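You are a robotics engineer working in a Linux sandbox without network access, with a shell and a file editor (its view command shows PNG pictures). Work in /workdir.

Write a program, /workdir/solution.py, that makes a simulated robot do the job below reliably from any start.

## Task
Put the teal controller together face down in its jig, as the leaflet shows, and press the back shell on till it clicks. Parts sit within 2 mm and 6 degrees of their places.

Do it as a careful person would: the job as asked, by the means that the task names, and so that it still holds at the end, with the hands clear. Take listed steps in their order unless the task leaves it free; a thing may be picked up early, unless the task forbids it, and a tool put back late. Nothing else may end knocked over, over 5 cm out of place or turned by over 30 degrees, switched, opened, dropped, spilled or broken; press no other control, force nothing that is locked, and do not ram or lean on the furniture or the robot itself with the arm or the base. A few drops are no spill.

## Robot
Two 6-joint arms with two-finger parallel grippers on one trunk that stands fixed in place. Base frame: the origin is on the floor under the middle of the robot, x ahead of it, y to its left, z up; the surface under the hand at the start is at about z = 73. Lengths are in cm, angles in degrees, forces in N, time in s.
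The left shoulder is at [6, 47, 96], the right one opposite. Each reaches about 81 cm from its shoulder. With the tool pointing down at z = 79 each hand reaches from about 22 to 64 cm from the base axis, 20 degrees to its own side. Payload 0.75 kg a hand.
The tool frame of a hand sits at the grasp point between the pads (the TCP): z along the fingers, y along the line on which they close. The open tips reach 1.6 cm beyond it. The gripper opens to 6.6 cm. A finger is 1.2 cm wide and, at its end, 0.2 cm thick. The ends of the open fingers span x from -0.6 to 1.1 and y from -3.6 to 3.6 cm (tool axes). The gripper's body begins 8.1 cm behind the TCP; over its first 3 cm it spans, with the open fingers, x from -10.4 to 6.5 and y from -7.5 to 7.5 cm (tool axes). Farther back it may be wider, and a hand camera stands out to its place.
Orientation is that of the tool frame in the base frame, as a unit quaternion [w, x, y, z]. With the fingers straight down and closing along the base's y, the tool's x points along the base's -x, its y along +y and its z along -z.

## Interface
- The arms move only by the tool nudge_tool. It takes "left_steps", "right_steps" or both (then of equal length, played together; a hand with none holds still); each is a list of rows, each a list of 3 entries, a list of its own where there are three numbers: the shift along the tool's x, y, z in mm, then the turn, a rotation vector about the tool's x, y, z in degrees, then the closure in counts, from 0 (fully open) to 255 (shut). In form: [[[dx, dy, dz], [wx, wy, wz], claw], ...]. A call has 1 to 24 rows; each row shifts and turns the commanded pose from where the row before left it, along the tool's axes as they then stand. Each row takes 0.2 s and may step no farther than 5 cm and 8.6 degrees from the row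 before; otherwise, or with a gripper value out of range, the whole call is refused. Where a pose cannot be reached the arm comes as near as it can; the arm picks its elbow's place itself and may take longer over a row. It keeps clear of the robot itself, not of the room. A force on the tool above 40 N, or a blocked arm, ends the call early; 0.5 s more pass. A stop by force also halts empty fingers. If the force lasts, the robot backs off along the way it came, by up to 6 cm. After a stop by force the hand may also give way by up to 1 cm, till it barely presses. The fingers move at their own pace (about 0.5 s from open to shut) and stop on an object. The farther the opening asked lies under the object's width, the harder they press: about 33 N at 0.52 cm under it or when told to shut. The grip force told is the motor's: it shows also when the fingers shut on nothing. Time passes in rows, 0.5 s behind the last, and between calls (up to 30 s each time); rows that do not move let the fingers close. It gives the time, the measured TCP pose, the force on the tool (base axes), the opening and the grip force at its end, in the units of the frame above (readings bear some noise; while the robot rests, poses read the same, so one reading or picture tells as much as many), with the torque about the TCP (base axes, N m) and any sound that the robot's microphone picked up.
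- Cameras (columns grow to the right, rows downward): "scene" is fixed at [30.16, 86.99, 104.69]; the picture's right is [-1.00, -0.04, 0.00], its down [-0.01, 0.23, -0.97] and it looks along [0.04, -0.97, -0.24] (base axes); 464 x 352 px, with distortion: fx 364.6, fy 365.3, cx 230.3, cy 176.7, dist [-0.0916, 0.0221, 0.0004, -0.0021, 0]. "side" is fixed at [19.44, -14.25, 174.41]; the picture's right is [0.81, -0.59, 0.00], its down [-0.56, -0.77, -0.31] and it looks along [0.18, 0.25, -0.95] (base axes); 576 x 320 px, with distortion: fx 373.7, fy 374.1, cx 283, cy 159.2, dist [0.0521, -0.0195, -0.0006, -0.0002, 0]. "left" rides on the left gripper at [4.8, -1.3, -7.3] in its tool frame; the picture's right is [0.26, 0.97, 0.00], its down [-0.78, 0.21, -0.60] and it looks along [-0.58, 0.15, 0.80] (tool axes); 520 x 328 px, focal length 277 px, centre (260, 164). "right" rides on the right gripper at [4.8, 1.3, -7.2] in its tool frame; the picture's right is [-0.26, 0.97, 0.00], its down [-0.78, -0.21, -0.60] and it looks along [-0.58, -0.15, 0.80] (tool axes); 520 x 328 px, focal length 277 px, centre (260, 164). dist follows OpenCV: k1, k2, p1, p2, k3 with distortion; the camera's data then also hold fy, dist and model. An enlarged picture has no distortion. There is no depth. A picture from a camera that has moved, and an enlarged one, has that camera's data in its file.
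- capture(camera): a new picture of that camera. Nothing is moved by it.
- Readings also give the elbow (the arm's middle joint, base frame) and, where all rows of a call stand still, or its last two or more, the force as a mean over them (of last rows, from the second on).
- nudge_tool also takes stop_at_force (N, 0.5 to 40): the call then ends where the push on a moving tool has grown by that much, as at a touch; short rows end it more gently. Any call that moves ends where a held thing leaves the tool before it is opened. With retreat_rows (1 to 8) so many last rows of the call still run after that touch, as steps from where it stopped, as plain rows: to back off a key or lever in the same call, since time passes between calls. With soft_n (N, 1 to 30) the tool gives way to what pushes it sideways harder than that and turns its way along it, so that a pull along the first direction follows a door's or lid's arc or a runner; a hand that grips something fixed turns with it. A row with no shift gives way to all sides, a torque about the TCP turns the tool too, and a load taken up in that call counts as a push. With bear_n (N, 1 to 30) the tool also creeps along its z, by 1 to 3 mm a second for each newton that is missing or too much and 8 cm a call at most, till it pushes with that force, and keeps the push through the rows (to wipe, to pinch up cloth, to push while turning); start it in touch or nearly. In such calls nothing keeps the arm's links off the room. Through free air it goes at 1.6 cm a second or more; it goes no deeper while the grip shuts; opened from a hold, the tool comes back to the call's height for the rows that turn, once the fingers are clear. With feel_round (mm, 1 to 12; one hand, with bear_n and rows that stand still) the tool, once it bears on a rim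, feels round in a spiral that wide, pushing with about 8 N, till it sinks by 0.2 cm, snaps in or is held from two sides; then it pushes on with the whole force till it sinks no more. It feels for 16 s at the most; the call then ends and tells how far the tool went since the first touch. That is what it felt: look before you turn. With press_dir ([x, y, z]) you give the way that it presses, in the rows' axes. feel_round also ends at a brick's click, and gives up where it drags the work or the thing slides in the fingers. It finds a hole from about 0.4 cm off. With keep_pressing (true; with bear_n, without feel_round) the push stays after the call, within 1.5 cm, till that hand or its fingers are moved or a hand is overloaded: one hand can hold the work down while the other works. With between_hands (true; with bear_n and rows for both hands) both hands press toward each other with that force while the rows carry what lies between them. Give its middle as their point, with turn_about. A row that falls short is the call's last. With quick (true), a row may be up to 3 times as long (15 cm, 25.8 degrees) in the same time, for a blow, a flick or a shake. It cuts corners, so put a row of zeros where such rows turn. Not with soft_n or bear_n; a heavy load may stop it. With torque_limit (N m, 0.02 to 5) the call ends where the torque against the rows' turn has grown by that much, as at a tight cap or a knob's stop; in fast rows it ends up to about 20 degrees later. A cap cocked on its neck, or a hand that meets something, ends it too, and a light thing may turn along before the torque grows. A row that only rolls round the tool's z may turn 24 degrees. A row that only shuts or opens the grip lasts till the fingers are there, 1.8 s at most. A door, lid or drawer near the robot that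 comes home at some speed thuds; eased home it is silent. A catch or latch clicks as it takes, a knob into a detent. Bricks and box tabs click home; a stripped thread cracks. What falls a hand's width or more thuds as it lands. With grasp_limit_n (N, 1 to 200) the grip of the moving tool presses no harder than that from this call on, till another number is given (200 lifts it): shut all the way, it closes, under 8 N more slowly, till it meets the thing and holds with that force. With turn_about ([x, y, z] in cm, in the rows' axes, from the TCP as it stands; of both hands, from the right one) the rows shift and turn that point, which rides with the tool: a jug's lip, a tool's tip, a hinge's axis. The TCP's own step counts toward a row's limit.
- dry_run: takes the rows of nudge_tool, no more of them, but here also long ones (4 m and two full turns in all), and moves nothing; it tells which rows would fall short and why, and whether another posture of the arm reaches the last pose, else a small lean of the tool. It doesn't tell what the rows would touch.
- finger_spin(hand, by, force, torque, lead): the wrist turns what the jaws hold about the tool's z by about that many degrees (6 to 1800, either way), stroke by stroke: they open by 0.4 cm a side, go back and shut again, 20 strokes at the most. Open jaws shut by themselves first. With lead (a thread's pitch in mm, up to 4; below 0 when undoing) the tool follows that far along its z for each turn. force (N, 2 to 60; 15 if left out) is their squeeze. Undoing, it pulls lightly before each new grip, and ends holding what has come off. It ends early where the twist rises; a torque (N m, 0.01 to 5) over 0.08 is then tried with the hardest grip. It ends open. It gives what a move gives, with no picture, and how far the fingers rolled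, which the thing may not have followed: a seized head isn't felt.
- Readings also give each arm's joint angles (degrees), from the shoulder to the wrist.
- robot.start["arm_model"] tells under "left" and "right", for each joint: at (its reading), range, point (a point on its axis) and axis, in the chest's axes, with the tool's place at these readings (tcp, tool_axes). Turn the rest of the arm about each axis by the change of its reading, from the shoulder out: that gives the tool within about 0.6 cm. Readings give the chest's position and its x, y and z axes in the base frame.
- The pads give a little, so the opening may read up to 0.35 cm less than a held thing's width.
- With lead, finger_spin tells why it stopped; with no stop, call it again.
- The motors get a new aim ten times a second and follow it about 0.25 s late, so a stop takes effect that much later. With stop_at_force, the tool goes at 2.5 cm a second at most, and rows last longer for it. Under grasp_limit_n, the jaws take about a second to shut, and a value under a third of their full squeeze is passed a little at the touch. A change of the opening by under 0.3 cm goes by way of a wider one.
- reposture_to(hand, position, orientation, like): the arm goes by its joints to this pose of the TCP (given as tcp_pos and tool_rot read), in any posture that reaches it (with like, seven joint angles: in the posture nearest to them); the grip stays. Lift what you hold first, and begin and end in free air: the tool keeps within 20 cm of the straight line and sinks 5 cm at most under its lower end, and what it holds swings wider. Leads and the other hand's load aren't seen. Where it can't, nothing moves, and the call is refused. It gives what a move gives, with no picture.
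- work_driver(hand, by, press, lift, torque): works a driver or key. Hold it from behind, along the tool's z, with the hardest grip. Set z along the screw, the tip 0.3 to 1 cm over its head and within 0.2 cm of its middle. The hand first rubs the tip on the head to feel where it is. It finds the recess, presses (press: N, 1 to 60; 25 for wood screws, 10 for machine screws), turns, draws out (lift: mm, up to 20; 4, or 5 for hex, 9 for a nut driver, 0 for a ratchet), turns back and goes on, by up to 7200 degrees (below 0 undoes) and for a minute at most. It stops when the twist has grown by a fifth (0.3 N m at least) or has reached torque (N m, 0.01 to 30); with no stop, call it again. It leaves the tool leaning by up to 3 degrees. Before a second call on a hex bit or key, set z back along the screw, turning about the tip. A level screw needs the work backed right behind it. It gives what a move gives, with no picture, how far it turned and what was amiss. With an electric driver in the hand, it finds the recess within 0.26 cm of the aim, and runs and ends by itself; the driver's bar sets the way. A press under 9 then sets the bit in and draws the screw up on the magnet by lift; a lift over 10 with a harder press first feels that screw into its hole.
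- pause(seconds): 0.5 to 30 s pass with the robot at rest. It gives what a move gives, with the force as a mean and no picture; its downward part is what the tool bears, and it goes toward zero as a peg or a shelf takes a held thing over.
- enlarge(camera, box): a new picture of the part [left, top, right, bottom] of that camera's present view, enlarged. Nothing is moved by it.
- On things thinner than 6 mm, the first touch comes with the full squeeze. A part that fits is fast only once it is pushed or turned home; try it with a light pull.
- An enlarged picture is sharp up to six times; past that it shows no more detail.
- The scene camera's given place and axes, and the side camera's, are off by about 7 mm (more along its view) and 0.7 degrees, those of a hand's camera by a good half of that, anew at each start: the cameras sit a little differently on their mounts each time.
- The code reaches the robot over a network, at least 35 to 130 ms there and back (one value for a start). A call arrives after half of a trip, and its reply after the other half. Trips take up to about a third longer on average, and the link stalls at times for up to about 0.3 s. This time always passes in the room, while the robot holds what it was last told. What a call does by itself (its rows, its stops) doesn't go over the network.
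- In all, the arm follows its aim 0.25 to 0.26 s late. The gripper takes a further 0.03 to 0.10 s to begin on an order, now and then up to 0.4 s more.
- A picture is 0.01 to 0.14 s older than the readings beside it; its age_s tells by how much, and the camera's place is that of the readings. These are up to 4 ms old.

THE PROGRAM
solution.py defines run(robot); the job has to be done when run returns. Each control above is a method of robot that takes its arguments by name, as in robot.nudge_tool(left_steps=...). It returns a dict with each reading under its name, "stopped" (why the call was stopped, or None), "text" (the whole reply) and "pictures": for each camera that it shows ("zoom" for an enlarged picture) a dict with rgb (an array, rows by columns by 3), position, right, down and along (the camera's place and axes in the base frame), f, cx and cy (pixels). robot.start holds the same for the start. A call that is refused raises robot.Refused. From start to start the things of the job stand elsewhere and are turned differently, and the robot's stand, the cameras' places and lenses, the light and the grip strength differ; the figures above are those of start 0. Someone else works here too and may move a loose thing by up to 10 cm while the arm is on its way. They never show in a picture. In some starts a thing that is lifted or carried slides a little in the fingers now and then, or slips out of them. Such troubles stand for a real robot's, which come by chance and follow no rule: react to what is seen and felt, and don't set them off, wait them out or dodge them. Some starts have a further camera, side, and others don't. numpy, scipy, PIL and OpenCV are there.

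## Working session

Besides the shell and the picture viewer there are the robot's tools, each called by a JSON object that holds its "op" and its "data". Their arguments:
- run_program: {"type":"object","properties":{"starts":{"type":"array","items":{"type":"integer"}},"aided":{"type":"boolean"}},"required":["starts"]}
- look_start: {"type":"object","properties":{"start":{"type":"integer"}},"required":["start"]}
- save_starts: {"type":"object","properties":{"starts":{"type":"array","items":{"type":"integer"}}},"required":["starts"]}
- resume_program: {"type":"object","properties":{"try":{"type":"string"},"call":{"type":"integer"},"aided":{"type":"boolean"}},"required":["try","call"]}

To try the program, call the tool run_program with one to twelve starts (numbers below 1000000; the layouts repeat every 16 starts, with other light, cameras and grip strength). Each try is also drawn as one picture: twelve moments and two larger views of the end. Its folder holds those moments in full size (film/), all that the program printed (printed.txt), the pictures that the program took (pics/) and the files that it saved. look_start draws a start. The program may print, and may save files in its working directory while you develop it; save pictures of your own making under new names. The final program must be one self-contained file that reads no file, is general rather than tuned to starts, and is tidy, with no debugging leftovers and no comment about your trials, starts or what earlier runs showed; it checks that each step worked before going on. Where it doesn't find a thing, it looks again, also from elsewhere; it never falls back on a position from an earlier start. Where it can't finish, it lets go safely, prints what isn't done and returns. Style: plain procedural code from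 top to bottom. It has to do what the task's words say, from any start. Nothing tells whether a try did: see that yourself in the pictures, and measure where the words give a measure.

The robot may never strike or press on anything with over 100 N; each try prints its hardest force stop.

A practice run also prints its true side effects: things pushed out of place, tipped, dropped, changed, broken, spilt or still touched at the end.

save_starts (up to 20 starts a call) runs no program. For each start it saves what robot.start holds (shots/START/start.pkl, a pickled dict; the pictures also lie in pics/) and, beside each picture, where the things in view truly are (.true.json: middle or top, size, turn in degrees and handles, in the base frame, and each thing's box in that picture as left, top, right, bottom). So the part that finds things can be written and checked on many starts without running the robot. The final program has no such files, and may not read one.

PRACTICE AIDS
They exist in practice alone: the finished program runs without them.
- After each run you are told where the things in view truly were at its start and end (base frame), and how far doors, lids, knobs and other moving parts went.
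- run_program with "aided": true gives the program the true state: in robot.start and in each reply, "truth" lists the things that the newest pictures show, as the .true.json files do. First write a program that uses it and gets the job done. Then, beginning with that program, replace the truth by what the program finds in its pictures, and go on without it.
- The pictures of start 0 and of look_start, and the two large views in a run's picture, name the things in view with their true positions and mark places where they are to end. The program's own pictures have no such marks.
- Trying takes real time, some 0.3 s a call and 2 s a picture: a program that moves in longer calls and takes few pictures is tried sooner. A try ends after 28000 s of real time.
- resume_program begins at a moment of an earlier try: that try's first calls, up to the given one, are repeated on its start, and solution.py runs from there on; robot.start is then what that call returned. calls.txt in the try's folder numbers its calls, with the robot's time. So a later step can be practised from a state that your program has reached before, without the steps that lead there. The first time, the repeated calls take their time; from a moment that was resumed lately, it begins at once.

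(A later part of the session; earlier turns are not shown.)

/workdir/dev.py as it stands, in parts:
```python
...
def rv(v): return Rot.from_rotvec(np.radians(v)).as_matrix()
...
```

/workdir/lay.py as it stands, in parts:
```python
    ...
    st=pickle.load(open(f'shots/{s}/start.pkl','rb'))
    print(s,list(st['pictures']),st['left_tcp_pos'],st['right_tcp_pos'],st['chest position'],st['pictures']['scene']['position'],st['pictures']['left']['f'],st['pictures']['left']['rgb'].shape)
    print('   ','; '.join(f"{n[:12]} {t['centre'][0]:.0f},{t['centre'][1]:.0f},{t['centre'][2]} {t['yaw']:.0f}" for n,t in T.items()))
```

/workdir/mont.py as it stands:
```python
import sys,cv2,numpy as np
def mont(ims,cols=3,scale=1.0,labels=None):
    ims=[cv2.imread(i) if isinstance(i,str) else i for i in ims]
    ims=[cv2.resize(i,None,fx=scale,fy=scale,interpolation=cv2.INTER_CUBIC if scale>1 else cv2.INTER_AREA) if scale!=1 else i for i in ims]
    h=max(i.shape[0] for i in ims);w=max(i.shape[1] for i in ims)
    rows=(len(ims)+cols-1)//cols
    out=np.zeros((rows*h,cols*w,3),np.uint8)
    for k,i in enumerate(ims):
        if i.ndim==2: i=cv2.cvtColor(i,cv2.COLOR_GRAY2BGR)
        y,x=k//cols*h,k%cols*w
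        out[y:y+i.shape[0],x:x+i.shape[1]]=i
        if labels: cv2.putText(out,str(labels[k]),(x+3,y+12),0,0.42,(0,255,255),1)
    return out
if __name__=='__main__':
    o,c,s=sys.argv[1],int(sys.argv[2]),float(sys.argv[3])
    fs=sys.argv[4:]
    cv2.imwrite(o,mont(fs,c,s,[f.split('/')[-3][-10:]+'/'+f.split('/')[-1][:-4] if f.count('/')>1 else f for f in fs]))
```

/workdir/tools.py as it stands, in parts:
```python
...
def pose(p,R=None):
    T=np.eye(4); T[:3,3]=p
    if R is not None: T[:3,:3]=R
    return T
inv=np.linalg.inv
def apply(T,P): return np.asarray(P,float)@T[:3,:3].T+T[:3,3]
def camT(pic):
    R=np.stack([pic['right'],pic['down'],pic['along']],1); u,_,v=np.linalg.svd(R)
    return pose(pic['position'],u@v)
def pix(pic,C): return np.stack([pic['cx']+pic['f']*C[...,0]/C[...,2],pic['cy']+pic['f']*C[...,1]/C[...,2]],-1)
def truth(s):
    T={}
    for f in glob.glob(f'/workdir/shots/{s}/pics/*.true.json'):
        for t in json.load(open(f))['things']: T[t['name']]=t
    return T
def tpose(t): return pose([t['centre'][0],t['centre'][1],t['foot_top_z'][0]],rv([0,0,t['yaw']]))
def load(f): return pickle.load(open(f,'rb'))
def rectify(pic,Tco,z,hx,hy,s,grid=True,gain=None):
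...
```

View /workdir/v/a.png

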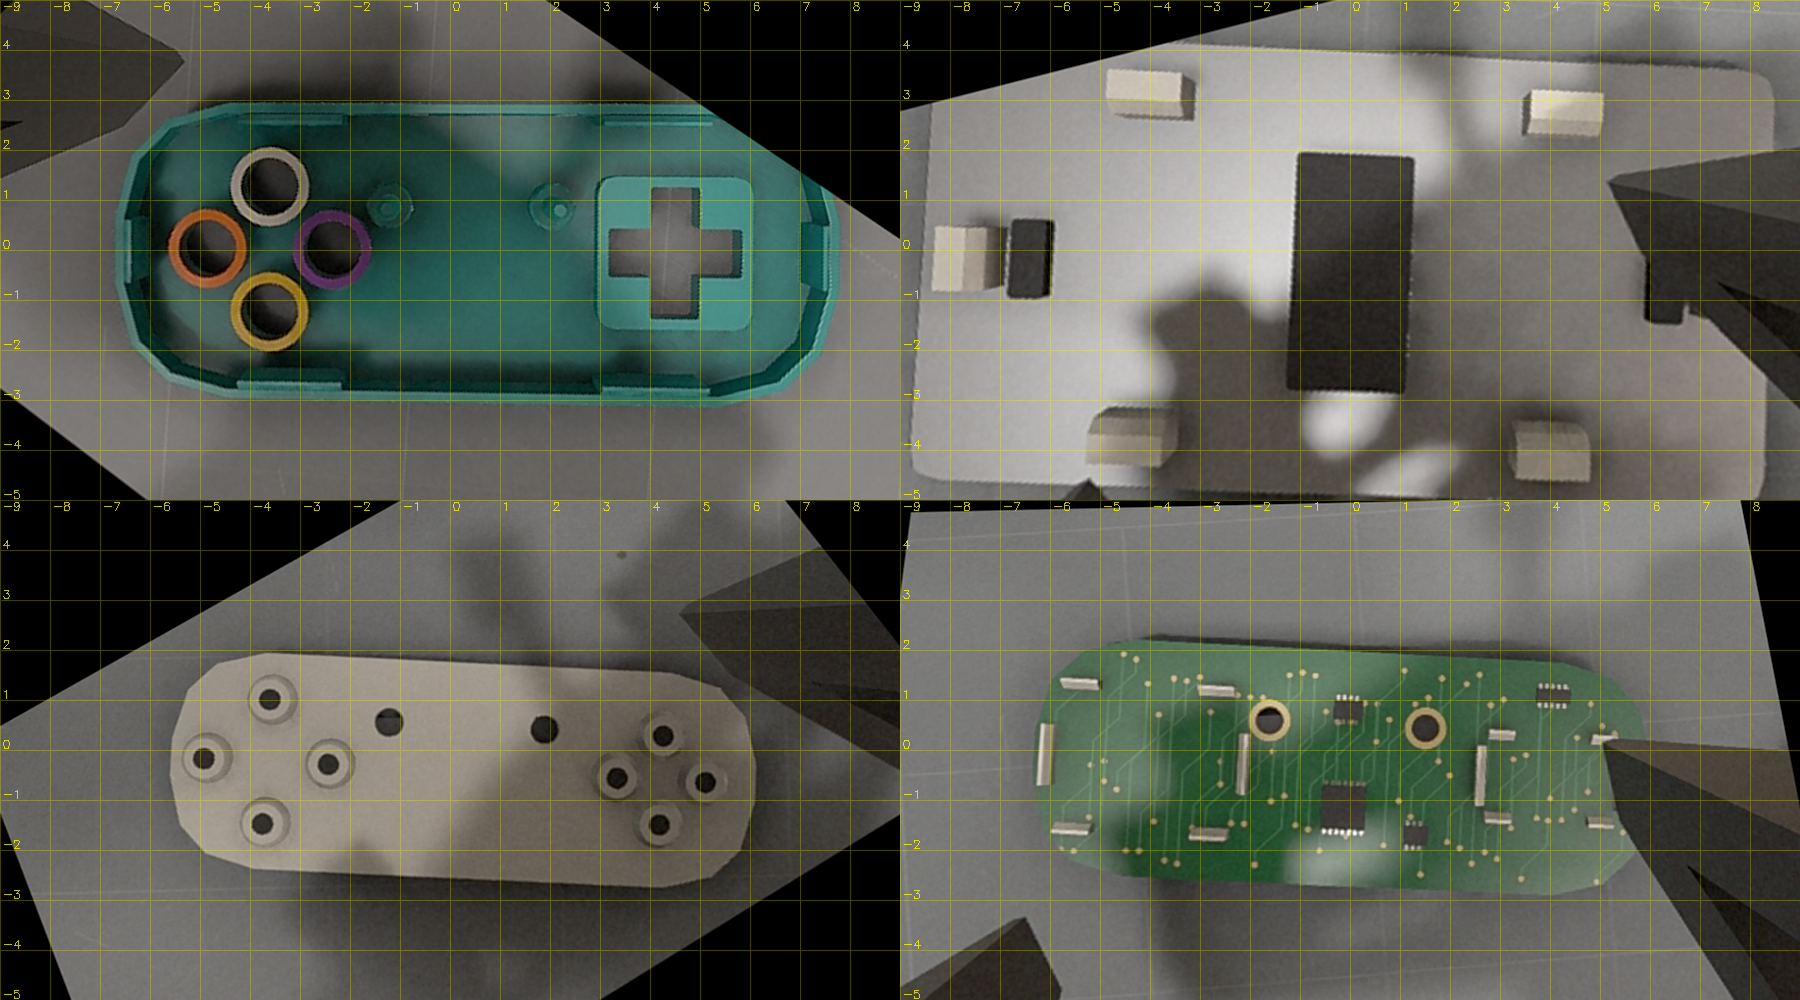

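```bash
cd /workdir; cat > mfit.py <<'EOF'
"""Offline: fit parametric models to many views."""
from tools import *
from scipy.optimize import least_squares
def rrect(a,b,r,n=3,c=(0,0)):
    P=[]
    for k,(sx,sy) in enumerate([(1,1),(-1,1),(-1,-1),(1,-1)]):
        t=np.radians(90*k+np.linspace(0,90,n+1)); P.append(np.c_[c[0]+sx*(a-r)+r*np.cos(t),c[1]+sy*(b-r)+r*np.sin(t)])
    return np.vstack(P)
def circ(x,y,r,n=24):
    t=np.arange(n)*2*np.pi/n; return np.c_[x+r*np.cos(t),y+r*np.sin(t)]
def box(x0,x1,y0,y1): return np.array([[x0,y0],[x1,y0],[x1,y1],[x0,y1]],float)
def cross(a,b,x=0):
    q=np.array([[a,-b],[a,b],[b,b]]); return np.vstack([q@rv([0,0,90*k])[:2,:2].T for k in range(4)])+[x,0]
def loop(poly,z): 
    P=np.c_[poly,np.full(len(poly),z)]; return np.stack([P,np.roll(P,-1,0)],1)
def ups(poly,z0,z1): return np.stack([np.c_[poly,np.full(len(poly),z0)],np.c_[poly,np.full(len(poly),z1)]],1)
def hmap(solids,S=60,H=(9.5,5.5)):
    sh=(int(2*H[1]*S),int(2*H[0]*S)); hi=np.full(sh,-9,'f4'); lo=np.full(sh,-9,'f4')
    for poly,z0,z1 in solids:
        q=[np.round(((poly+H)*S-.5)*16).astype('i4')]; cv2.fillPoly(hi,q,float(z1),shift=4); cv2.fillPoly(lo,q,float(z0),shift=4)
    k=np.ones((3,3)); return cv2.dilate(lo,k),cv2.erode(hi,k),S,np.array(H)
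def hidden(hm,P,eye):
    lo,hi,S,H=hm; d=eye-P; d/=np.linalg.norm(d,axis=1)[:,None]
    Q=P[:,None]+d[:,None]*np.arange(.05,3.5,.03)[None,:,None]
    i=np.clip(((Q[...,1]+H[1])*S).astype(int),0,hi.shape[0]-1); j=np.clip(((Q[...,0]+H[0])*S).astype(int),0,hi.shape[1]-1)
    return ((Q[...,2]<hi[i,j]-.01)&(Q[...,2]>lo[i,j])).any(1)
def sampling(segs,step):
    L=np.linalg.norm(segs[:,1]-segs[:,0],axis=1); n=np.maximum(1,np.round(L/step)).astype(int)
    i=np.repeat(np.arange(len(L)),n); f=np.concatenate([(np.arange(k)+.5)/k for k in n]); return i,f
def pts(segs,smp):
    i,f=smp; d=segs[i,1]-segs[i,0]; return segs[i,0]+d*f[:,None],d/np.linalg.norm(d,axis=1)[:,None]
def edges(img,u,n,reach):
    o=np.arange(-reach-4,reach+5); t=n[:,::-1]*[1,-1]; A=0
    for a in(-1.5,0,1.5):
        q=(u[:,None]+n[:,None]*o[None,:,None]+t[:,None]*a-.5).astype('f4'); A=A+cv2.remap(img,q[...,0],q[...,1],cv2.INTER_LINEAR,borderMode=cv2.BORDER_REPLICATE)/3
    g=(A[:,5:-3]-A[:,3:-5])/2; wide=(A[:,8:]-A[:,:-8])/8
    lev=(A[:,5:-3]+A[:,3:-5]).mean(2)/2+20
    m=np.linalg.norm(g,axis=2); sharp=np.linalg.norm(g-wide,axis=2)/lev
    pk=(m[:,1:-1]>=m[:,:-2])&(m[:,1:-1]>m[:,2:])
    sub=.5*(m[:,:-2]-m[:,2:])/np.minimum(m[:,:-2]-2*m[:,1:-1]+m[:,2:],-1e-6)
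    s=sharp[:,1:-1]; return o[5:-5]+np.where(pk,sub,0),pk*s**2/(s**2+.05**2)
def dpose(x): return pose(x[:3],Rot.from_rotvec(x[3:]).as_matrix())
def finger_mask(pic):
    h=pic['hand']; M=np.zeros((328,520),'u1')
    polys={'left':[[(0,135),(192,96),(196,135),(105,328),(0,328)],[(358,138),(520,215),(520,328),(380,328),(342,165)]],'right':[[(0,190),(180,118),(196,148),(160,328),(0,328)],[(348,72),(520,82),(520,328),(470,328),(348,105)]]}[h]
    for q in polys: cv2.fillPoly(M,[np.array(q)],1)
    return cv2.dilate(M,np.ones((15,15)))
def usable(pic,C):
    u=pix(pic,C); w=np.c_[260+276.7*C[:,0]/C[:,2],164+276.7*C[:,1]/C[:,2]].astype(int)
    M=finger_mask(pic); good=(u[:,0]>4)&(u[:,0]<516)&(u[:,1]>4)&(u[:,1]<324)
    return good&(M[np.clip(w[:,1],0,327),np.clip(w[:,0],0,519)]==0)
def normals(pic,T,P,t):
    u=pix(pic,apply(T,P)); d=pix(pic,apply(T,P+t*.01))-u; d/=np.linalg.norm(d,axis=1)[:,None]+1e-9
    return u,d[:,::-1]*[1,-1]
def coarse(pic,T,P,t,R=1.2,st=.12,yaws=(-4,-2,0,2,4)):
    img=pic['img']; b=cv2.GaussianBlur(img,(0,0),1.); gx=cv2.Sobel(b,-1,1,0)/8; gy=cv2.Sobel(b,-1,0,1)/8; lev=b.mean(2)+20
    E=[]
    for k in range(8):
        a=k*np.pi/8; g=np.linalg.norm(gx*np.cos(a)+gy*np.sin(a),axis=2)/lev; g2=np.linalg.norm(-gx*np.sin(a)+gy*np.cos(a),axis=2)/lev
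        g=np.maximum(g-g2,0); e=(g*g/(g*g+.06**2)).astype('f4'); sg=st*pic['f']/T[2,3]*.6
        E.append(cv2.GaussianBlur(e,(0,0),sg)-cv2.GaussianBlur(e,(0,0),sg*4))
    E=np.array(E); u,n=normals(pic,T,P,t); k=np.round(np.arctan2(n[:,1],n[:,0])/np.pi*8).astype(int)%8
    g=np.arange(-R,R+1e-6,st); D=np.array([[x,y,0] for x in g for y in g]); best=(-9,)
    for sc in (-.6,-.3,0,.3,.6):
      T0=pose(T[:3,3]/np.linalg.norm(T[:3,3])*sc)@T
      for y in yaws:
        Q=apply(T0,P@rv([0,0,y]).T)[None]+(D@T0[:3,:3].T)[:,None]; u=pix(pic,Q).astype(int)
        s=E[k[None],np.clip(u[...,1],0,327),np.clip(u[...,0],0,519)].mean(1); j=s.argmax()
        if s[j]>best[0]: best=(s[j],T0@pose(D[j],rv([0,0,y])))
    return best[1]
def match(pic,T,P,t,sig):
    u,n=normals(pic,T,P,t); o,s=edges(pic['img'],u,n,int(3*sig)+3)
    w=s*np.exp(-.5*(o/sig)**2); W=w.sum(1); off=(w*o).sum(1)/(W+1e-9)
    return u+n*off[:,None],n,W/(W+.15),off
def fit(model,par,free,pics,Ts,step=.15,sigs=(4,3,2,1.5,1.2,1,1),prior=.05,docoarse=True,rotprior=3.):
    par=dict(par); segs,sol=model(par); smp=sampling(segs,step); Ts=list(Ts); T0=list(Ts); p0=np.array([par[k] for k in free])
    def vis(pic,T,P,hm): return usable(pic,apply(T,P))&~hidden(hm,P,inv(T)[:3,3])
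    P,t=pts(segs,smp); hm=hmap(sol)
    if docoarse:
        for i,pic in enumerate(pics):
            v=np.flatnonzero(vis(pic,Ts[i],P,hm)); v=v[::max(1,len(v)//250)]; Ts[i]=coarse(pic,Ts[i],P[v],t[v])
    for it,sig in enumerate(sigs):
      for rep in range(3):
        segs,sol=model(par); P,t=pts(segs,smp); hm=hmap(sol); nf=len(free); dP=[]
        for k in free: q=dict(par); q[k]+=1e-3; dP.append(pts(model(q)[0],smp)[0])
        n_=nf+6*len(pics); Hs=np.zeros((n_,n_)); b=np.zeros(n_); st=[]
        for i,pic in enumerate(pics):
            T=Ts[i]; v=vis(pic,T,P,hm)
            if v.sum()<5: Hs[nf+6*i:nf+6*i+6,nf+6*i:nf+6*i+6]+=np.eye(6); continue
            tg,n,w,off=match(pic,T,P[v],t[v],sig); u=pix(pic,apply(T,P[v])); J=np.zeros((v.sum(),n_))
            for k in range(nf): J[:,k]=((pix(pic,apply(T,dP[k][v]))-u)*n).sum(1)/1e-3
            for k in range(6): J[:,nf+6*i+k]=((pix(pic,apply(T@dpose(np.eye(6)[k]*1e-4),P[v]))-u)*n).sum(1)/1e-4
            Hs+=J.T@(J*w[:,None])/sig**2; b+=J.T@(w*off)/sig**2; st.append((w.mean(),np.sqrt((w*off**2).sum()/w.sum())))
            e=Rot.from_matrix(T[:3,:3].T@T0[i][:3,:3]).as_rotvec(); k=nf+6*i+3; pw=1/np.radians(rotprior)**2*10
            Hs[k:k+3,k:k+3]+=np.eye(3)*pw; b[k:k+3]+=e*pw; Hs[k-3:k,k-3:k]+=np.eye(3)*10
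        pw=1/prior**2*(1 if it>0 else 1e4); Hs[:nf,:nf]+=np.eye(nf)*pw; b[:nf]+=(p0-[par[k] for k in free])*pw
        x=np.linalg.solve(Hs,b)
        for k in range(nf): par[free[k]]+=x[k]
        for i in range(len(pics)): Ts[i]=Ts[i]@dpose(x[nf+6*i:nf+6*i+6])
    print({k:round(float(par[k]),3) for k in free}); print(np.round(st,2).T.tolist())
    return par,Ts
def draw(pic,T,model,par,sc=2,gain=.7):
    segs,sol=model(par); P,t=pts(segs,sampling(segs,.1)); v=usable(pic,apply(T,P))&~hidden(hmap(sol),P,inv(T)[:3,3])
    im=cv2.resize((255*(pic['rgb'][...,::-1]/255.)**gain).astype('u1'),None,fx=sc,fy=sc,interpolation=cv2.INTER_CUBIC)
    for u in pix(pic,apply(T,P[v])): cv2.circle(im,(int((u[0]*sc-.5)*16),int((u[1]*sc-.5)*16)),12,(0,0,255),-1,shift=4)
    return im
def views(name,d='runs/006_start4/',s=4):
    pics=[load(f) for f in sorted(glob.glob(d+name.replace(' ','_')+'_*z.pkl'))]
    for p in pics:
        p['img']=p['rgb'].astype('f4'); p['hand']='left' if np.linalg.norm(p['position']-p['read']['left_tcp_pos'])<10 else 'right'
    return pics,[inv(camT(p))@tpose(truth(s)[name]) for p in pics]
EOF
cat > m1.py <<'EOF'
from mfit import *
def shell(p):
    out=rrect(7,2.9,p['r']); inn=rrect(7-p['w'],2.9-p['w'],p['r']-p['w'])
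    S=[loop(out,p['h']),loop(inn,p['h']),loop(rrect(7-p['c'],2.9-p['c'],p['r']-p['c']),0)]; sol=[(out,0,p['h']),(inn,0,.2)]
    for x,y in((1,0),(-1,0),(0,1),(0,-1)):
        c=(-p['bx']+x*p['bd'],y*p['bd']); S+=[loop(circ(*c,p['ro']),p['rh']),loop(circ(*c,p['ri']),p['rh'])]; sol+=[(circ(*c,p['ro']),0,p['rh']),(circ(*c,p['ri']),0,0)]
    sq=rrect(p['sq'],p['sq'],p['sr'],3,(p['kx'],0)); cr=cross(p['ca'],p['cb'],p['kx'])
    S+=[loop(sq,p['kh']),loop(cr,p['kh']),loop(cr,0)]; sol+=[(sq,0,p['kh']),(cr,0,0)]
    for x in(-1,1):
        sol+=[(circ(x*1.6,.85,.42),0,.9),(circ(x*1.6,.85,.2),0,1.8)]
    return np.vstack(S),sol
SP=dict(r=2.4,w=.2,h=1.4,c=0,bx=4,bd=1.25,ro=.77,ri=.61,rh=.75,sq=1.53,sr=.3,kx=4,ca=1.33,cb=.48,kh=.75)
if __name__=='__main__':
    pics,Ts=views('front shell')
    par,T2=fit(shell,SP,list(SP),pics,Ts,prior=.2)
    pickle.dump((par,T2),open('v/shell.pkl','wb'))
    cv2.imwrite('v/a.png',mont([draw(pics[i],T2[i],shell,par,1.8) for i in(1,3,4,7)],2))
EOF
time python3 m1.py
```

```text
{'r': 1.853, 'w': 0.014, 'h': 1.141, 'c': -0.145, 'bx': 4.204, 'bd': 1.324, 'ro': 0.835, 'ri': 0.618, 'rh': 0.713, 'sq': 1.593, 'sr': 0.352, 'kx': 4.218, 'ca': 1.382, 'cb': 0.511, 'kh': 0.698}
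[[0.81, 0.81, 0.82, 0.82, 0.8, 0.82, 0.82, 0.82, 0.82], [0.55, 0.49, 0.48, 0.53, 0.65, 0.66, 0.54, 0.55, 0.58]]
real	0m5.130s
user	0m6.749s
sys	0m0.458s
```

View /workdir/v/a.png

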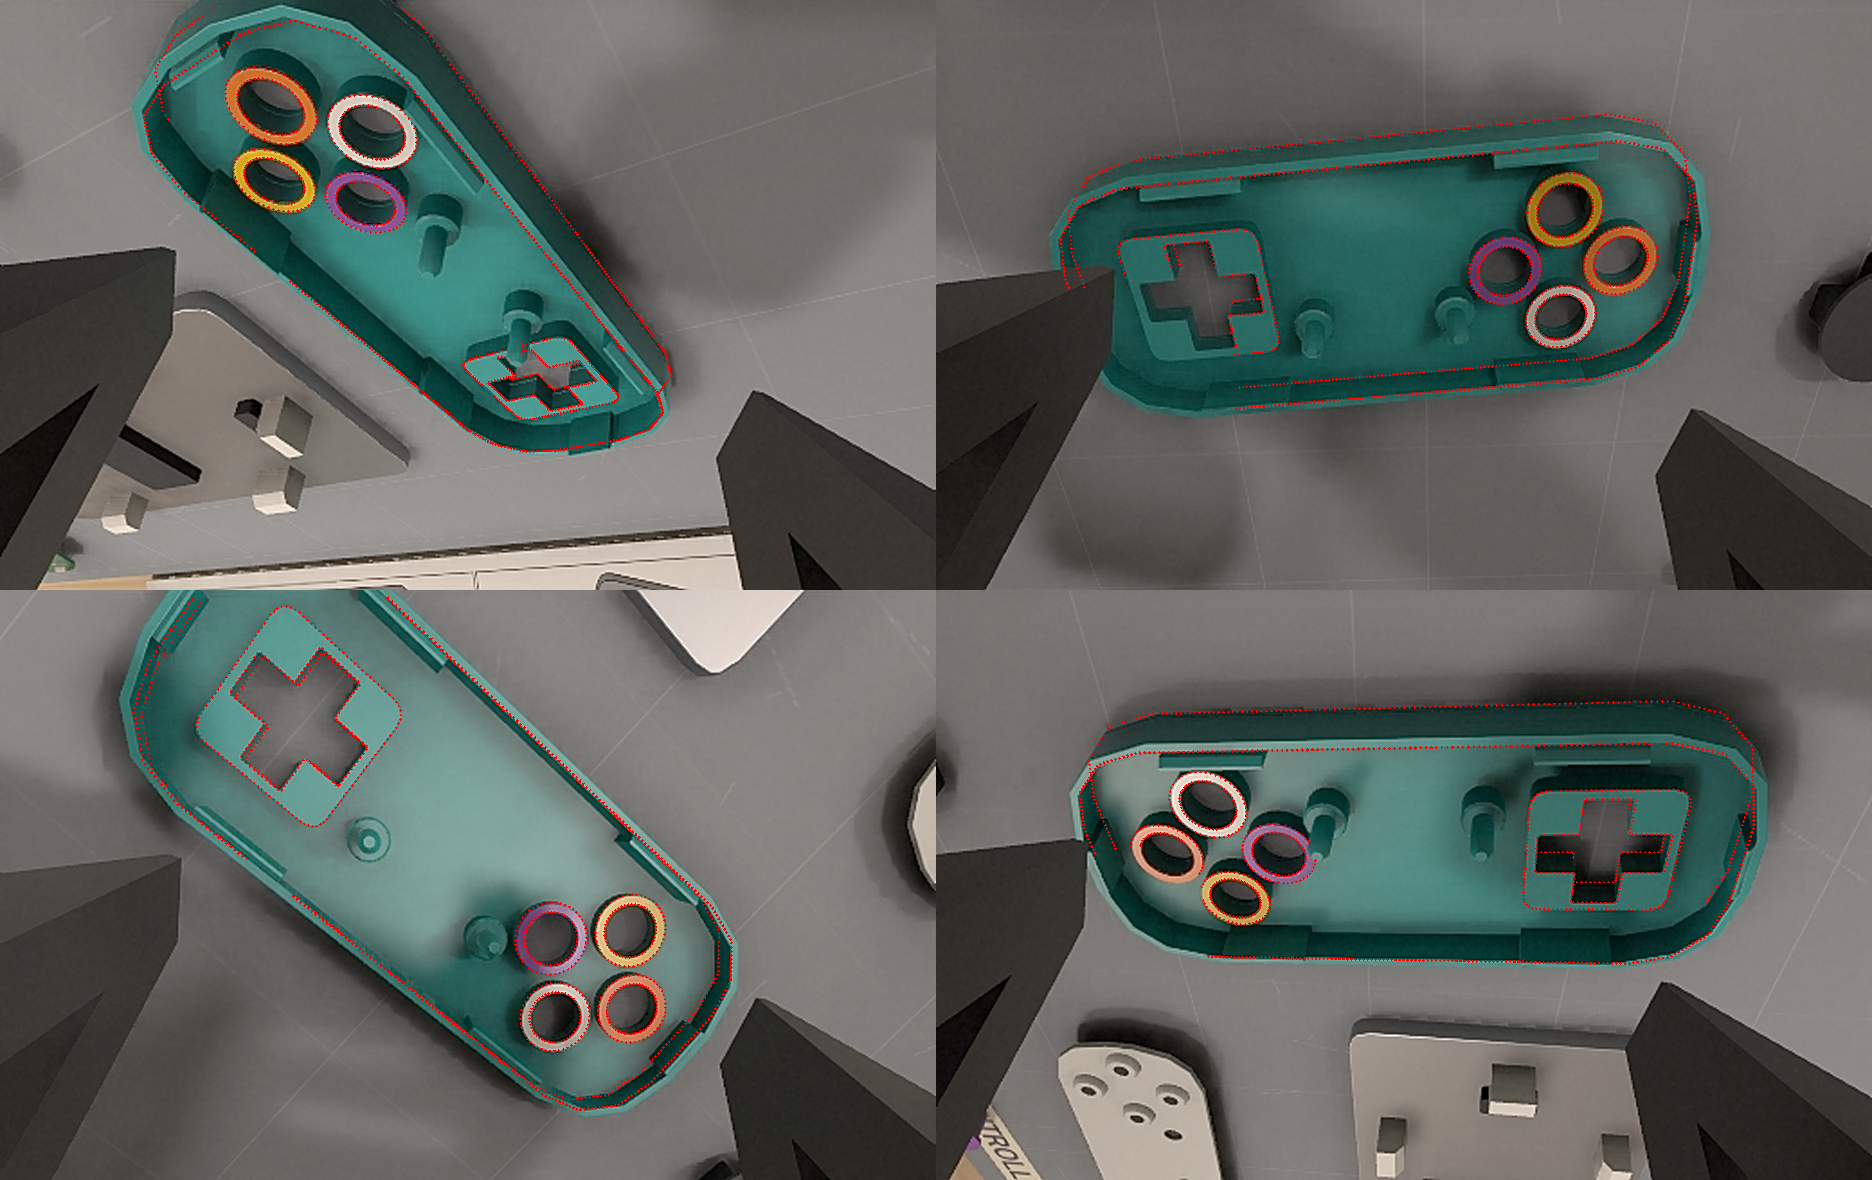

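```bash
cd /workdir; cat > m1.py <<'EOF'
from mfit import *
def shell(p):
    out=rrect(p['a'],p['b'],p['r']); inn=rrect(p['a']-p['w'],p['b']-p['w'],p['r']-p['w'])
    S=[loop(out,p['h']),loop(inn,p['h']),loop(rrect(p['a']-p['c'],p['b']-p['c'],p['r']-p['c']),p['z0'])] if p['rim'] else []; sol=[(out,0,p['h']),(inn,0,.2)]
    for x,y in((1,0),(-1,0),(0,1),(0,-1)):
        c=(-p['bx']+x*p['bd'],y*p['bd']); S+=[loop(circ(*c,p['ro']),p['rh']),loop(circ(*c,p['ri']),p['rh'])]; sol+=[(circ(*c,p['ro']),0,p['rh']),(circ(*c,p['ri']),0,0)]
    sq=rrect(p['sq'],p['sq'],p['sr'],3,(p['kx'],0)); cr=cross(p['ca'],p['cb'],p['kx'])
    S+=[loop(sq,p['kh']),loop(cr,p['kh'])]; sol+=[(sq,0,p['kh']),(cr,0,0)]
    for x in(-1,1):
        sol+=[(circ(x*1.6,.85,.42),0,.9),(circ(x*1.6,.85,.2),0,1.8)]
    return np.vstack(S),sol
SP=dict(rim=0,a=7,b=2.9,z0=0,r=2.2,w=.18,h=1.35,c=0,bx=4,bd=1.25,ro=.77,ri=.61,rh=.7,sq=1.53,sr=.3,kx=4,ca=1.33,cb=.48,kh=.7)
def stack(pics,Ts,z,hx,hy,s):
    A=np.array([rectify(p,T,z,hx,hy,s,False,.7) for p,T in zip(pics,Ts)]).astype('f4'); A[A.max(3)<1]=np.nan
    im=np.nan_to_num(np.nanmedian(A,0)).astype('u1'); o=im.copy()
    for x in range(-int(hx),int(hx)+1): cv2.line(o,(int((x+hx)*s),0),(int((x+hx)*s),9999),(0,255,255),1); cv2.putText(im,str(x),(int((x+hx)*s)+2,10),0,.4,(0,255,255))
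    for y in range(-int(hy),int(hy)+1): cv2.line(o,(0,int((hy-y)*s)),(9999,int((hy-y)*s)),(0,255,255),1); cv2.putText(im,str(y),(2,int((hy-y)*s)-2),0,.4,(0,255,255))
    cv2.putText(im,f'z={z}',(20,30),0,.6,(255,255,255))
    return cv2.addWeighted(im,.8,o,.2,0)
if __name__=='__main__':
    pics,Ts=views('front shell')
    par,T2=fit(shell,SP,'bd ro ri sq sr ca cb kh'.split(),pics,Ts,prior=.2)
    pickle.dump((par,T2),open('v/shell.pkl','wb'))
    cv2.imwrite('v/a.png',mont([stack(pics,T2,z,7.5,3.5,60) for z in(0,.2,.9,1.2,1.35,1.5,1.7,1.9)],2))
EOF
time python3 m1.py 2>&1 | grep -v -i warn
```

```text
{'bd': 1.247, 'ro': 0.786, 'ri': 0.582, 'sq': 1.504, 'sr': 0.332, 'ca': 1.297, 'cb': 0.477, 'kh': 0.718}
[[0.87, 0.87, 0.87, 0.87, 0.87, 0.87, 0.86, 0.86, 0.87], [0.11, 0.14, 0.12, 0.1, 0.16, 0.1, 0.19, 0.16, 0.13]]
real	0m9.255s
user	0m9.409s
sys	0m0.913s
```

View /workdir/v/a.png

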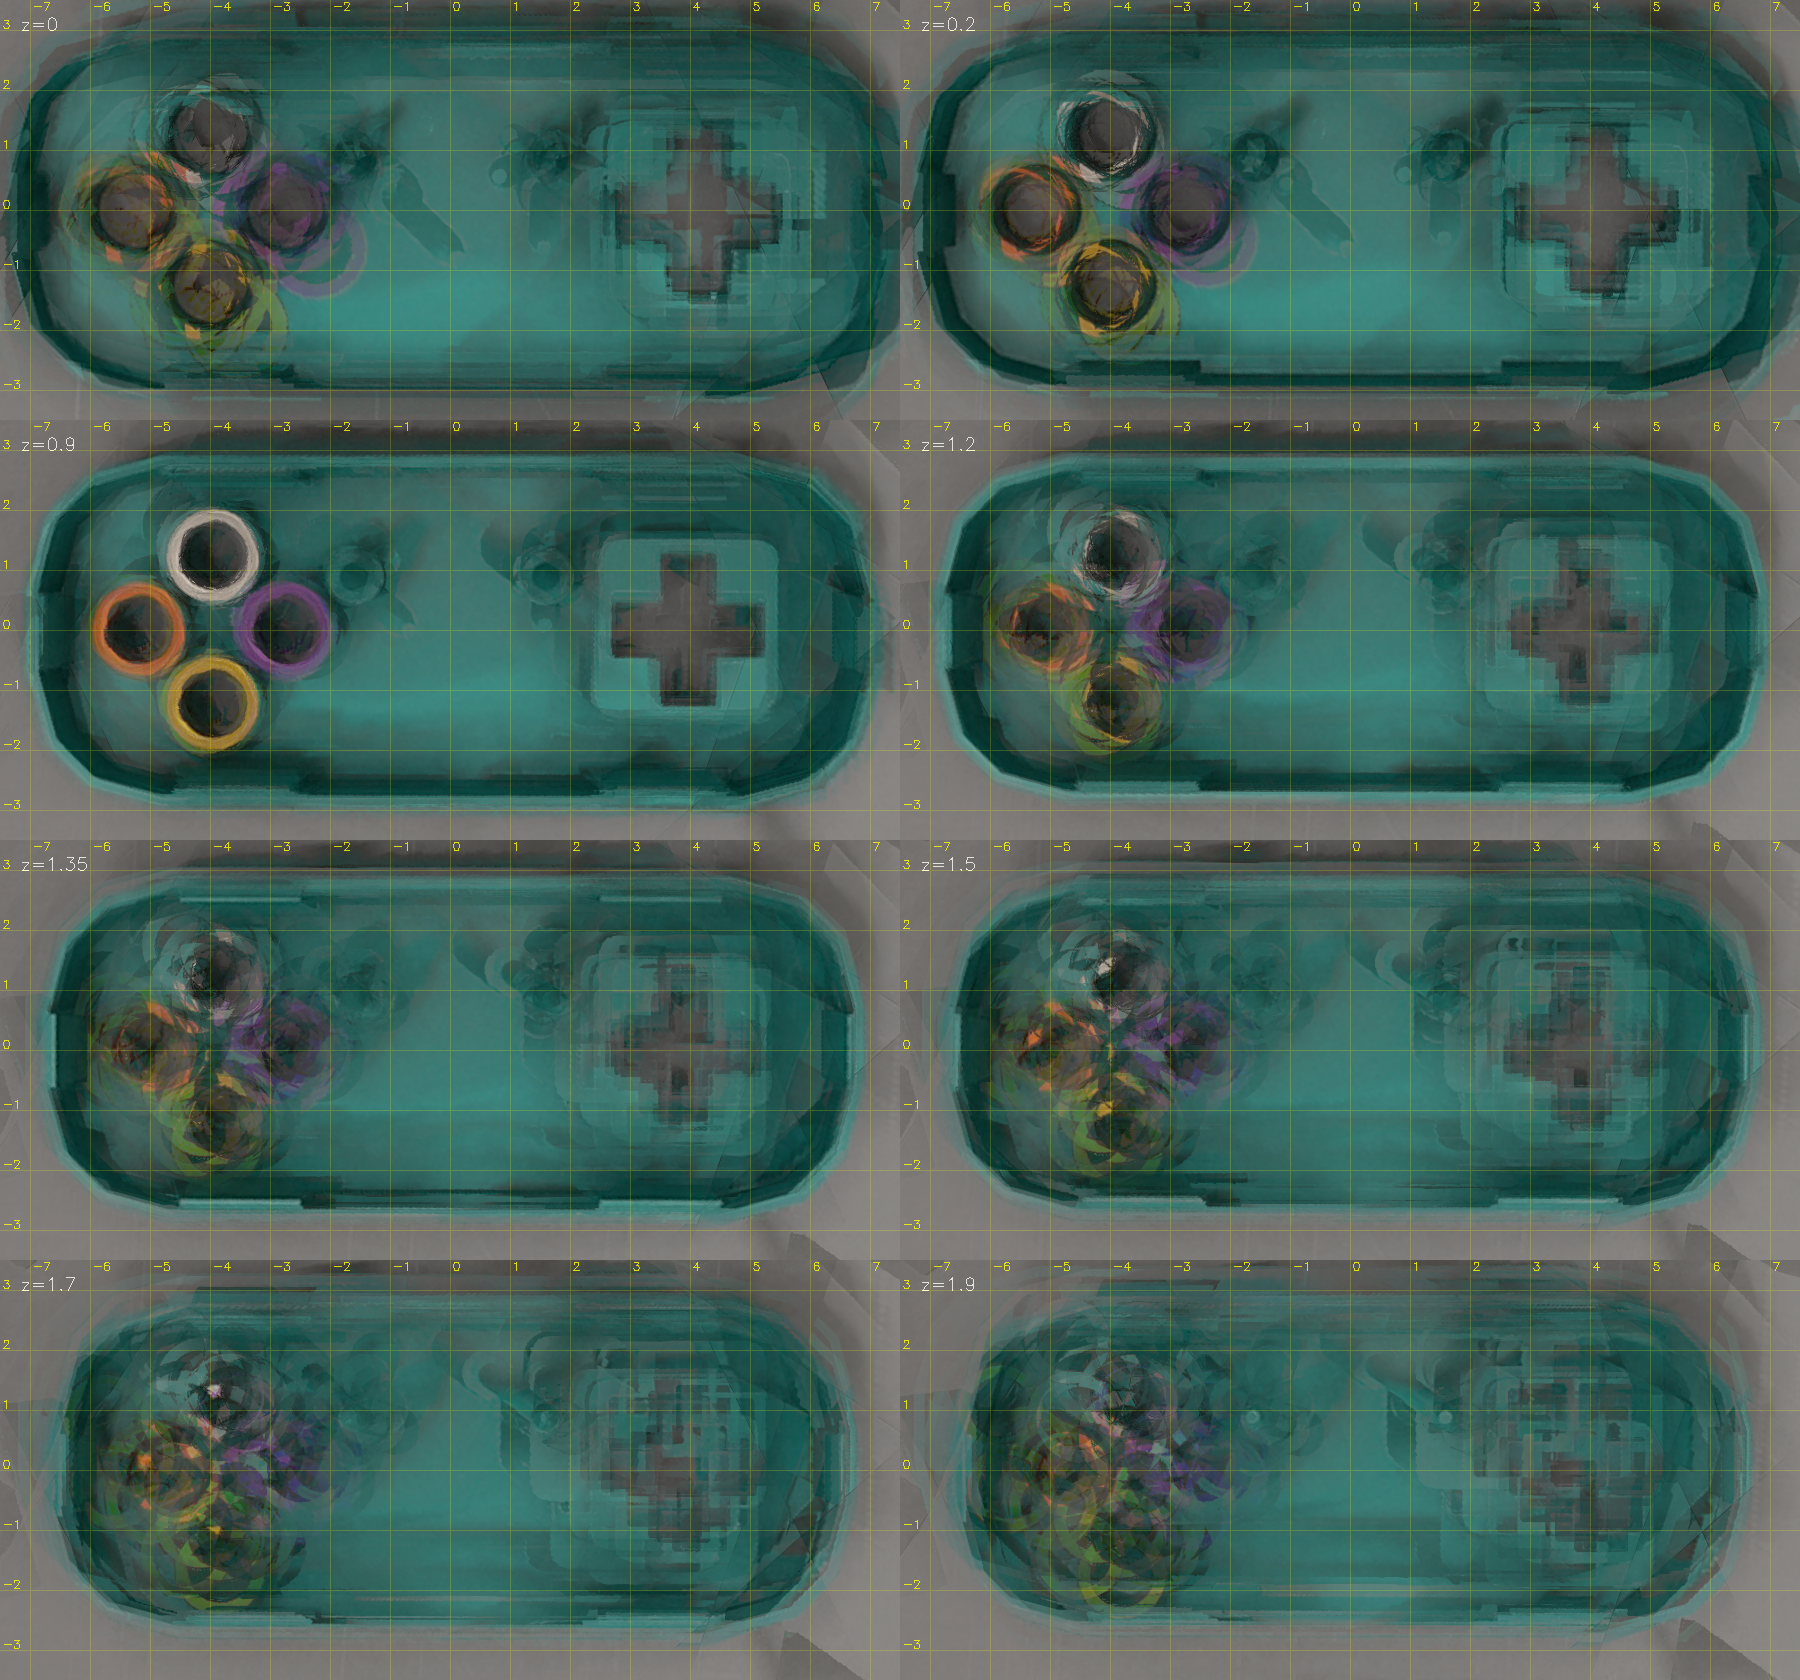

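```bash
cd /workdir; cat > m2.py <<'EOF'
from m1 import *
import warnings; warnings.simplefilter('ignore')
def shell2(p):
    S,sol=shell(p); S=[S]
    for sx in(-1,1):
        for sy in(-1,1):
            b=box(sx*p['t0'],sx*p['t1'],sy*p['ti'],sy*p['to']); S.append(loop(b,p['th'])); sol.append((box(sx*p['t0'],sx*p['t1'],sy*2.5,sy*2.66),0,p['th']))
        b=box(sx*p['ei'],sx*p['eo'],-p['ew'],p['ew']); S.append(loop(b,p['th']));  sol.append((box(sx*6.6,sx*6.76,-p['ew'],p['ew']),0,p['th']))
        S.append(loop(circ(sx*p['px'],p['py'],p['pr'],10),p['ph'])); S.append(loop(circ(sx*p['px'],p['py'],p['br'],12),p['bh']))
    return np.vstack(S),sol
if __name__=='__main__':
    pics,Ts=views('front shell'); par,T2=load('v/shell.pkl')
    par.update(rim=1,h=1.1,w=.2,r=2.3,t0=2.5,t1=4.5,ti=2.48,to=2.58,th=1.4,ei=6.58,eo=6.68,ew=.6,px=1.6,py=.88,pr=.1,ph=1.9,br=.42,bh=.95,c=0.0)
    par,T2=fit(shell2,par,'a b r w h c z0 bd ro ri sq sr ca cb kh t0 t1 ti to th ei eo ew px py pr ph br bh'.split(),pics,T2,prior=.1,docoarse=False,sigs=(2,2,1.5,1.5,1,1,.8,.8),step=.1)
    pickle.dump((par,T2),open('v/shell2.pkl','wb'))
    cv2.imwrite('v/a.png',mont([draw(pics[i],T2[i],shell2,par,1.8) for i in(1,3,4,7)],2))
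EOF
python3 m2.py
cat > m3.py <<'EOF'
from m1 import *
import warnings; warnings.simplefilter('ignore')
def jig0(p):
    pl=rrect(8.8,4.6,p['r']); pad=rrect(p['pa'],p['pb'],.08,1); S=[loop(pl,p['h']),loop(pad,p['ph'])]; sol=[(pl,0,p['h']),(pad,0,p['ph'])]
    for s in(-1,1):
        e=box(s*p['e0'],s*p['e1'],-p['ew'],p['ew']); S.append(loop(e,p['ph'])); sol.append((e,0,p['ph']))
        sol.append((box(s*7.05,s*7.8,-.65,.65),0,1.6))
        for t in(-1,1): sol.append((box(s*3.5,s*4.9,t*2.95,t*3.6),0,1.6))
    return np.vstack(S),sol
def sheet(p):
    o=rrect(6,2.2,p['r']); S=[loop(o,p['h']),loop(o,0)]; sol=[(o,0,p['h'])]
    for s in(-1,1):
        S.append(loop(circ(s*p['px'],p['py'],p['pr'],12),p['h']))
        for x,y in((1,0),(-1,0),(0,1),(0,-1)):
            d=p['bd'] if s<0 else p['kd']; c=(s*p['cx']+x*d,y*d); S+=[loop(circ(*c,p['dr'],12),p['dh']),loop(circ(*c,p['mr'],12),p['mh'])]
    return np.vstack(S),sol
def board(p):
    o=rrect(6.3,2.4,p['r']); S=[loop(o,p['h']),loop(o,0)]; sol=[(o,0,p['h'])]
    for s in(-1,1):
        S+=[loop(circ(s*p['px'],p['py'],p['pr'],12),p['h']),loop(circ(s*p['px'],p['py'],p['gr'],12),p['h'])]
    return np.vstack(S),sol
if __name__=='__main__':
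    ims=[]
    for n,m,par,zs,hx,hy in[('controller jig',jig0,dict(r=.6,h=.5,pa=1.2,pb=2.4,ph=.9,e0=6.1,e1=6.85,ew=.75),(.5,1.5,1.9),9,4.8),('rubber key sheet',sheet,dict(r=1.9,h=.2,px=1.6,py=.9,pr=.28,bd=1.25,kd=.9,cx=4,dr=.22,dh=.4,mr=.5,mh=.2),(.2,),6.5,2.6),('main board',board,dict(r=2.,h=.16,px=1.6,py=.9,pr=.28,gr=.42),(.16,.5),6.5,2.6)]:
        pics,Ts=views(n); par,T2=fit(m,par,list(par),pics,Ts,prior=.15); pickle.dump((par,T2),open('v/'+n.split()[-1]+'.pkl','wb'))
        ims+=[stack(pics,T2,z,hx,hy,450//hx) for z in zs]
    cv2.imwrite('v/b.png',mont(ims,2))
EOF
python3 m3.py
```

```text
{'a': 6.983, 'b': 2.895, 'r': 2.167, 'w': 0.187, 'h': 1.087, 'c': 0.005, 'z0': 0.024, 'bd': 1.25, 'ro': 0.786, 'ri': 0.582, 'sq': 1.499, 'sr': 0.34, 'ca': 1.294, 'cb': 0.477, 'kh': 0.698, 't0': 2.494, 't1': 4.502, 'ti': 2.486, 'to': 2.486, 'th': 1.365, 'ei': 6.585, 'eo': 6.585, 'ew': 0.608, 'px': 1.602, 'py': 0.901, 'pr': 0.109, 'ph': 1.909, 'br': 0.454, 'bh': 0.8}
[[0.86, 0.84, 0.85, 0.85, 0.86, 0.86, 0.84, 0.84, 0.86], [0.23, 0.28, 0.24, 0.22, 0.23, 0.18, 0.31, 0.3, 0.22]]
{'r': 0.642, 'h': 0.449, 'pa': 1.211, 'pb': 2.403, 'ph': 0.951, 'e0': 6.108, 'e1': 6.821, 'ew': 0.794}
[[0.79, 0.83, 0.84, 0.86, 0.83, 0.86], [0.49, 0.27, 0.27, 0.27, 0.37, 0.23]]
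{'r': 1.754, 'h': 0.001, 'px': 1.601, 'py': 0.899, 'pr': 0.297, 'bd': 1.249, 'kd': 0.898, 'cx': 3.999, 'dr': 0.218, 'dh': 0.265, 'mr': 0.53, 'mh': 0.019}
[[0.84, 0.84, 0.85, 0.84, 0.85, 0.84, 0.85, 0.85, 0.86], [0.31, 0.35, 0.31, 0.4, 0.29, 0.29, 0.29, 0.28, 0.24]]
{'r': 1.867, 'h': 0.0, 'px': 1.641, 'py': 0.974, 'pr': 0.361, 'gr': 0.363}
[[0.83, 0.85, 0.78, 0.83, 0.83, 0.83, 0.84, 0.83, 0.86, 0.84], [0.31, 0.37, 0.64, 0.39, 0.38, 0.36, 0.3, 0.27, 0.28, 0.28]]
```

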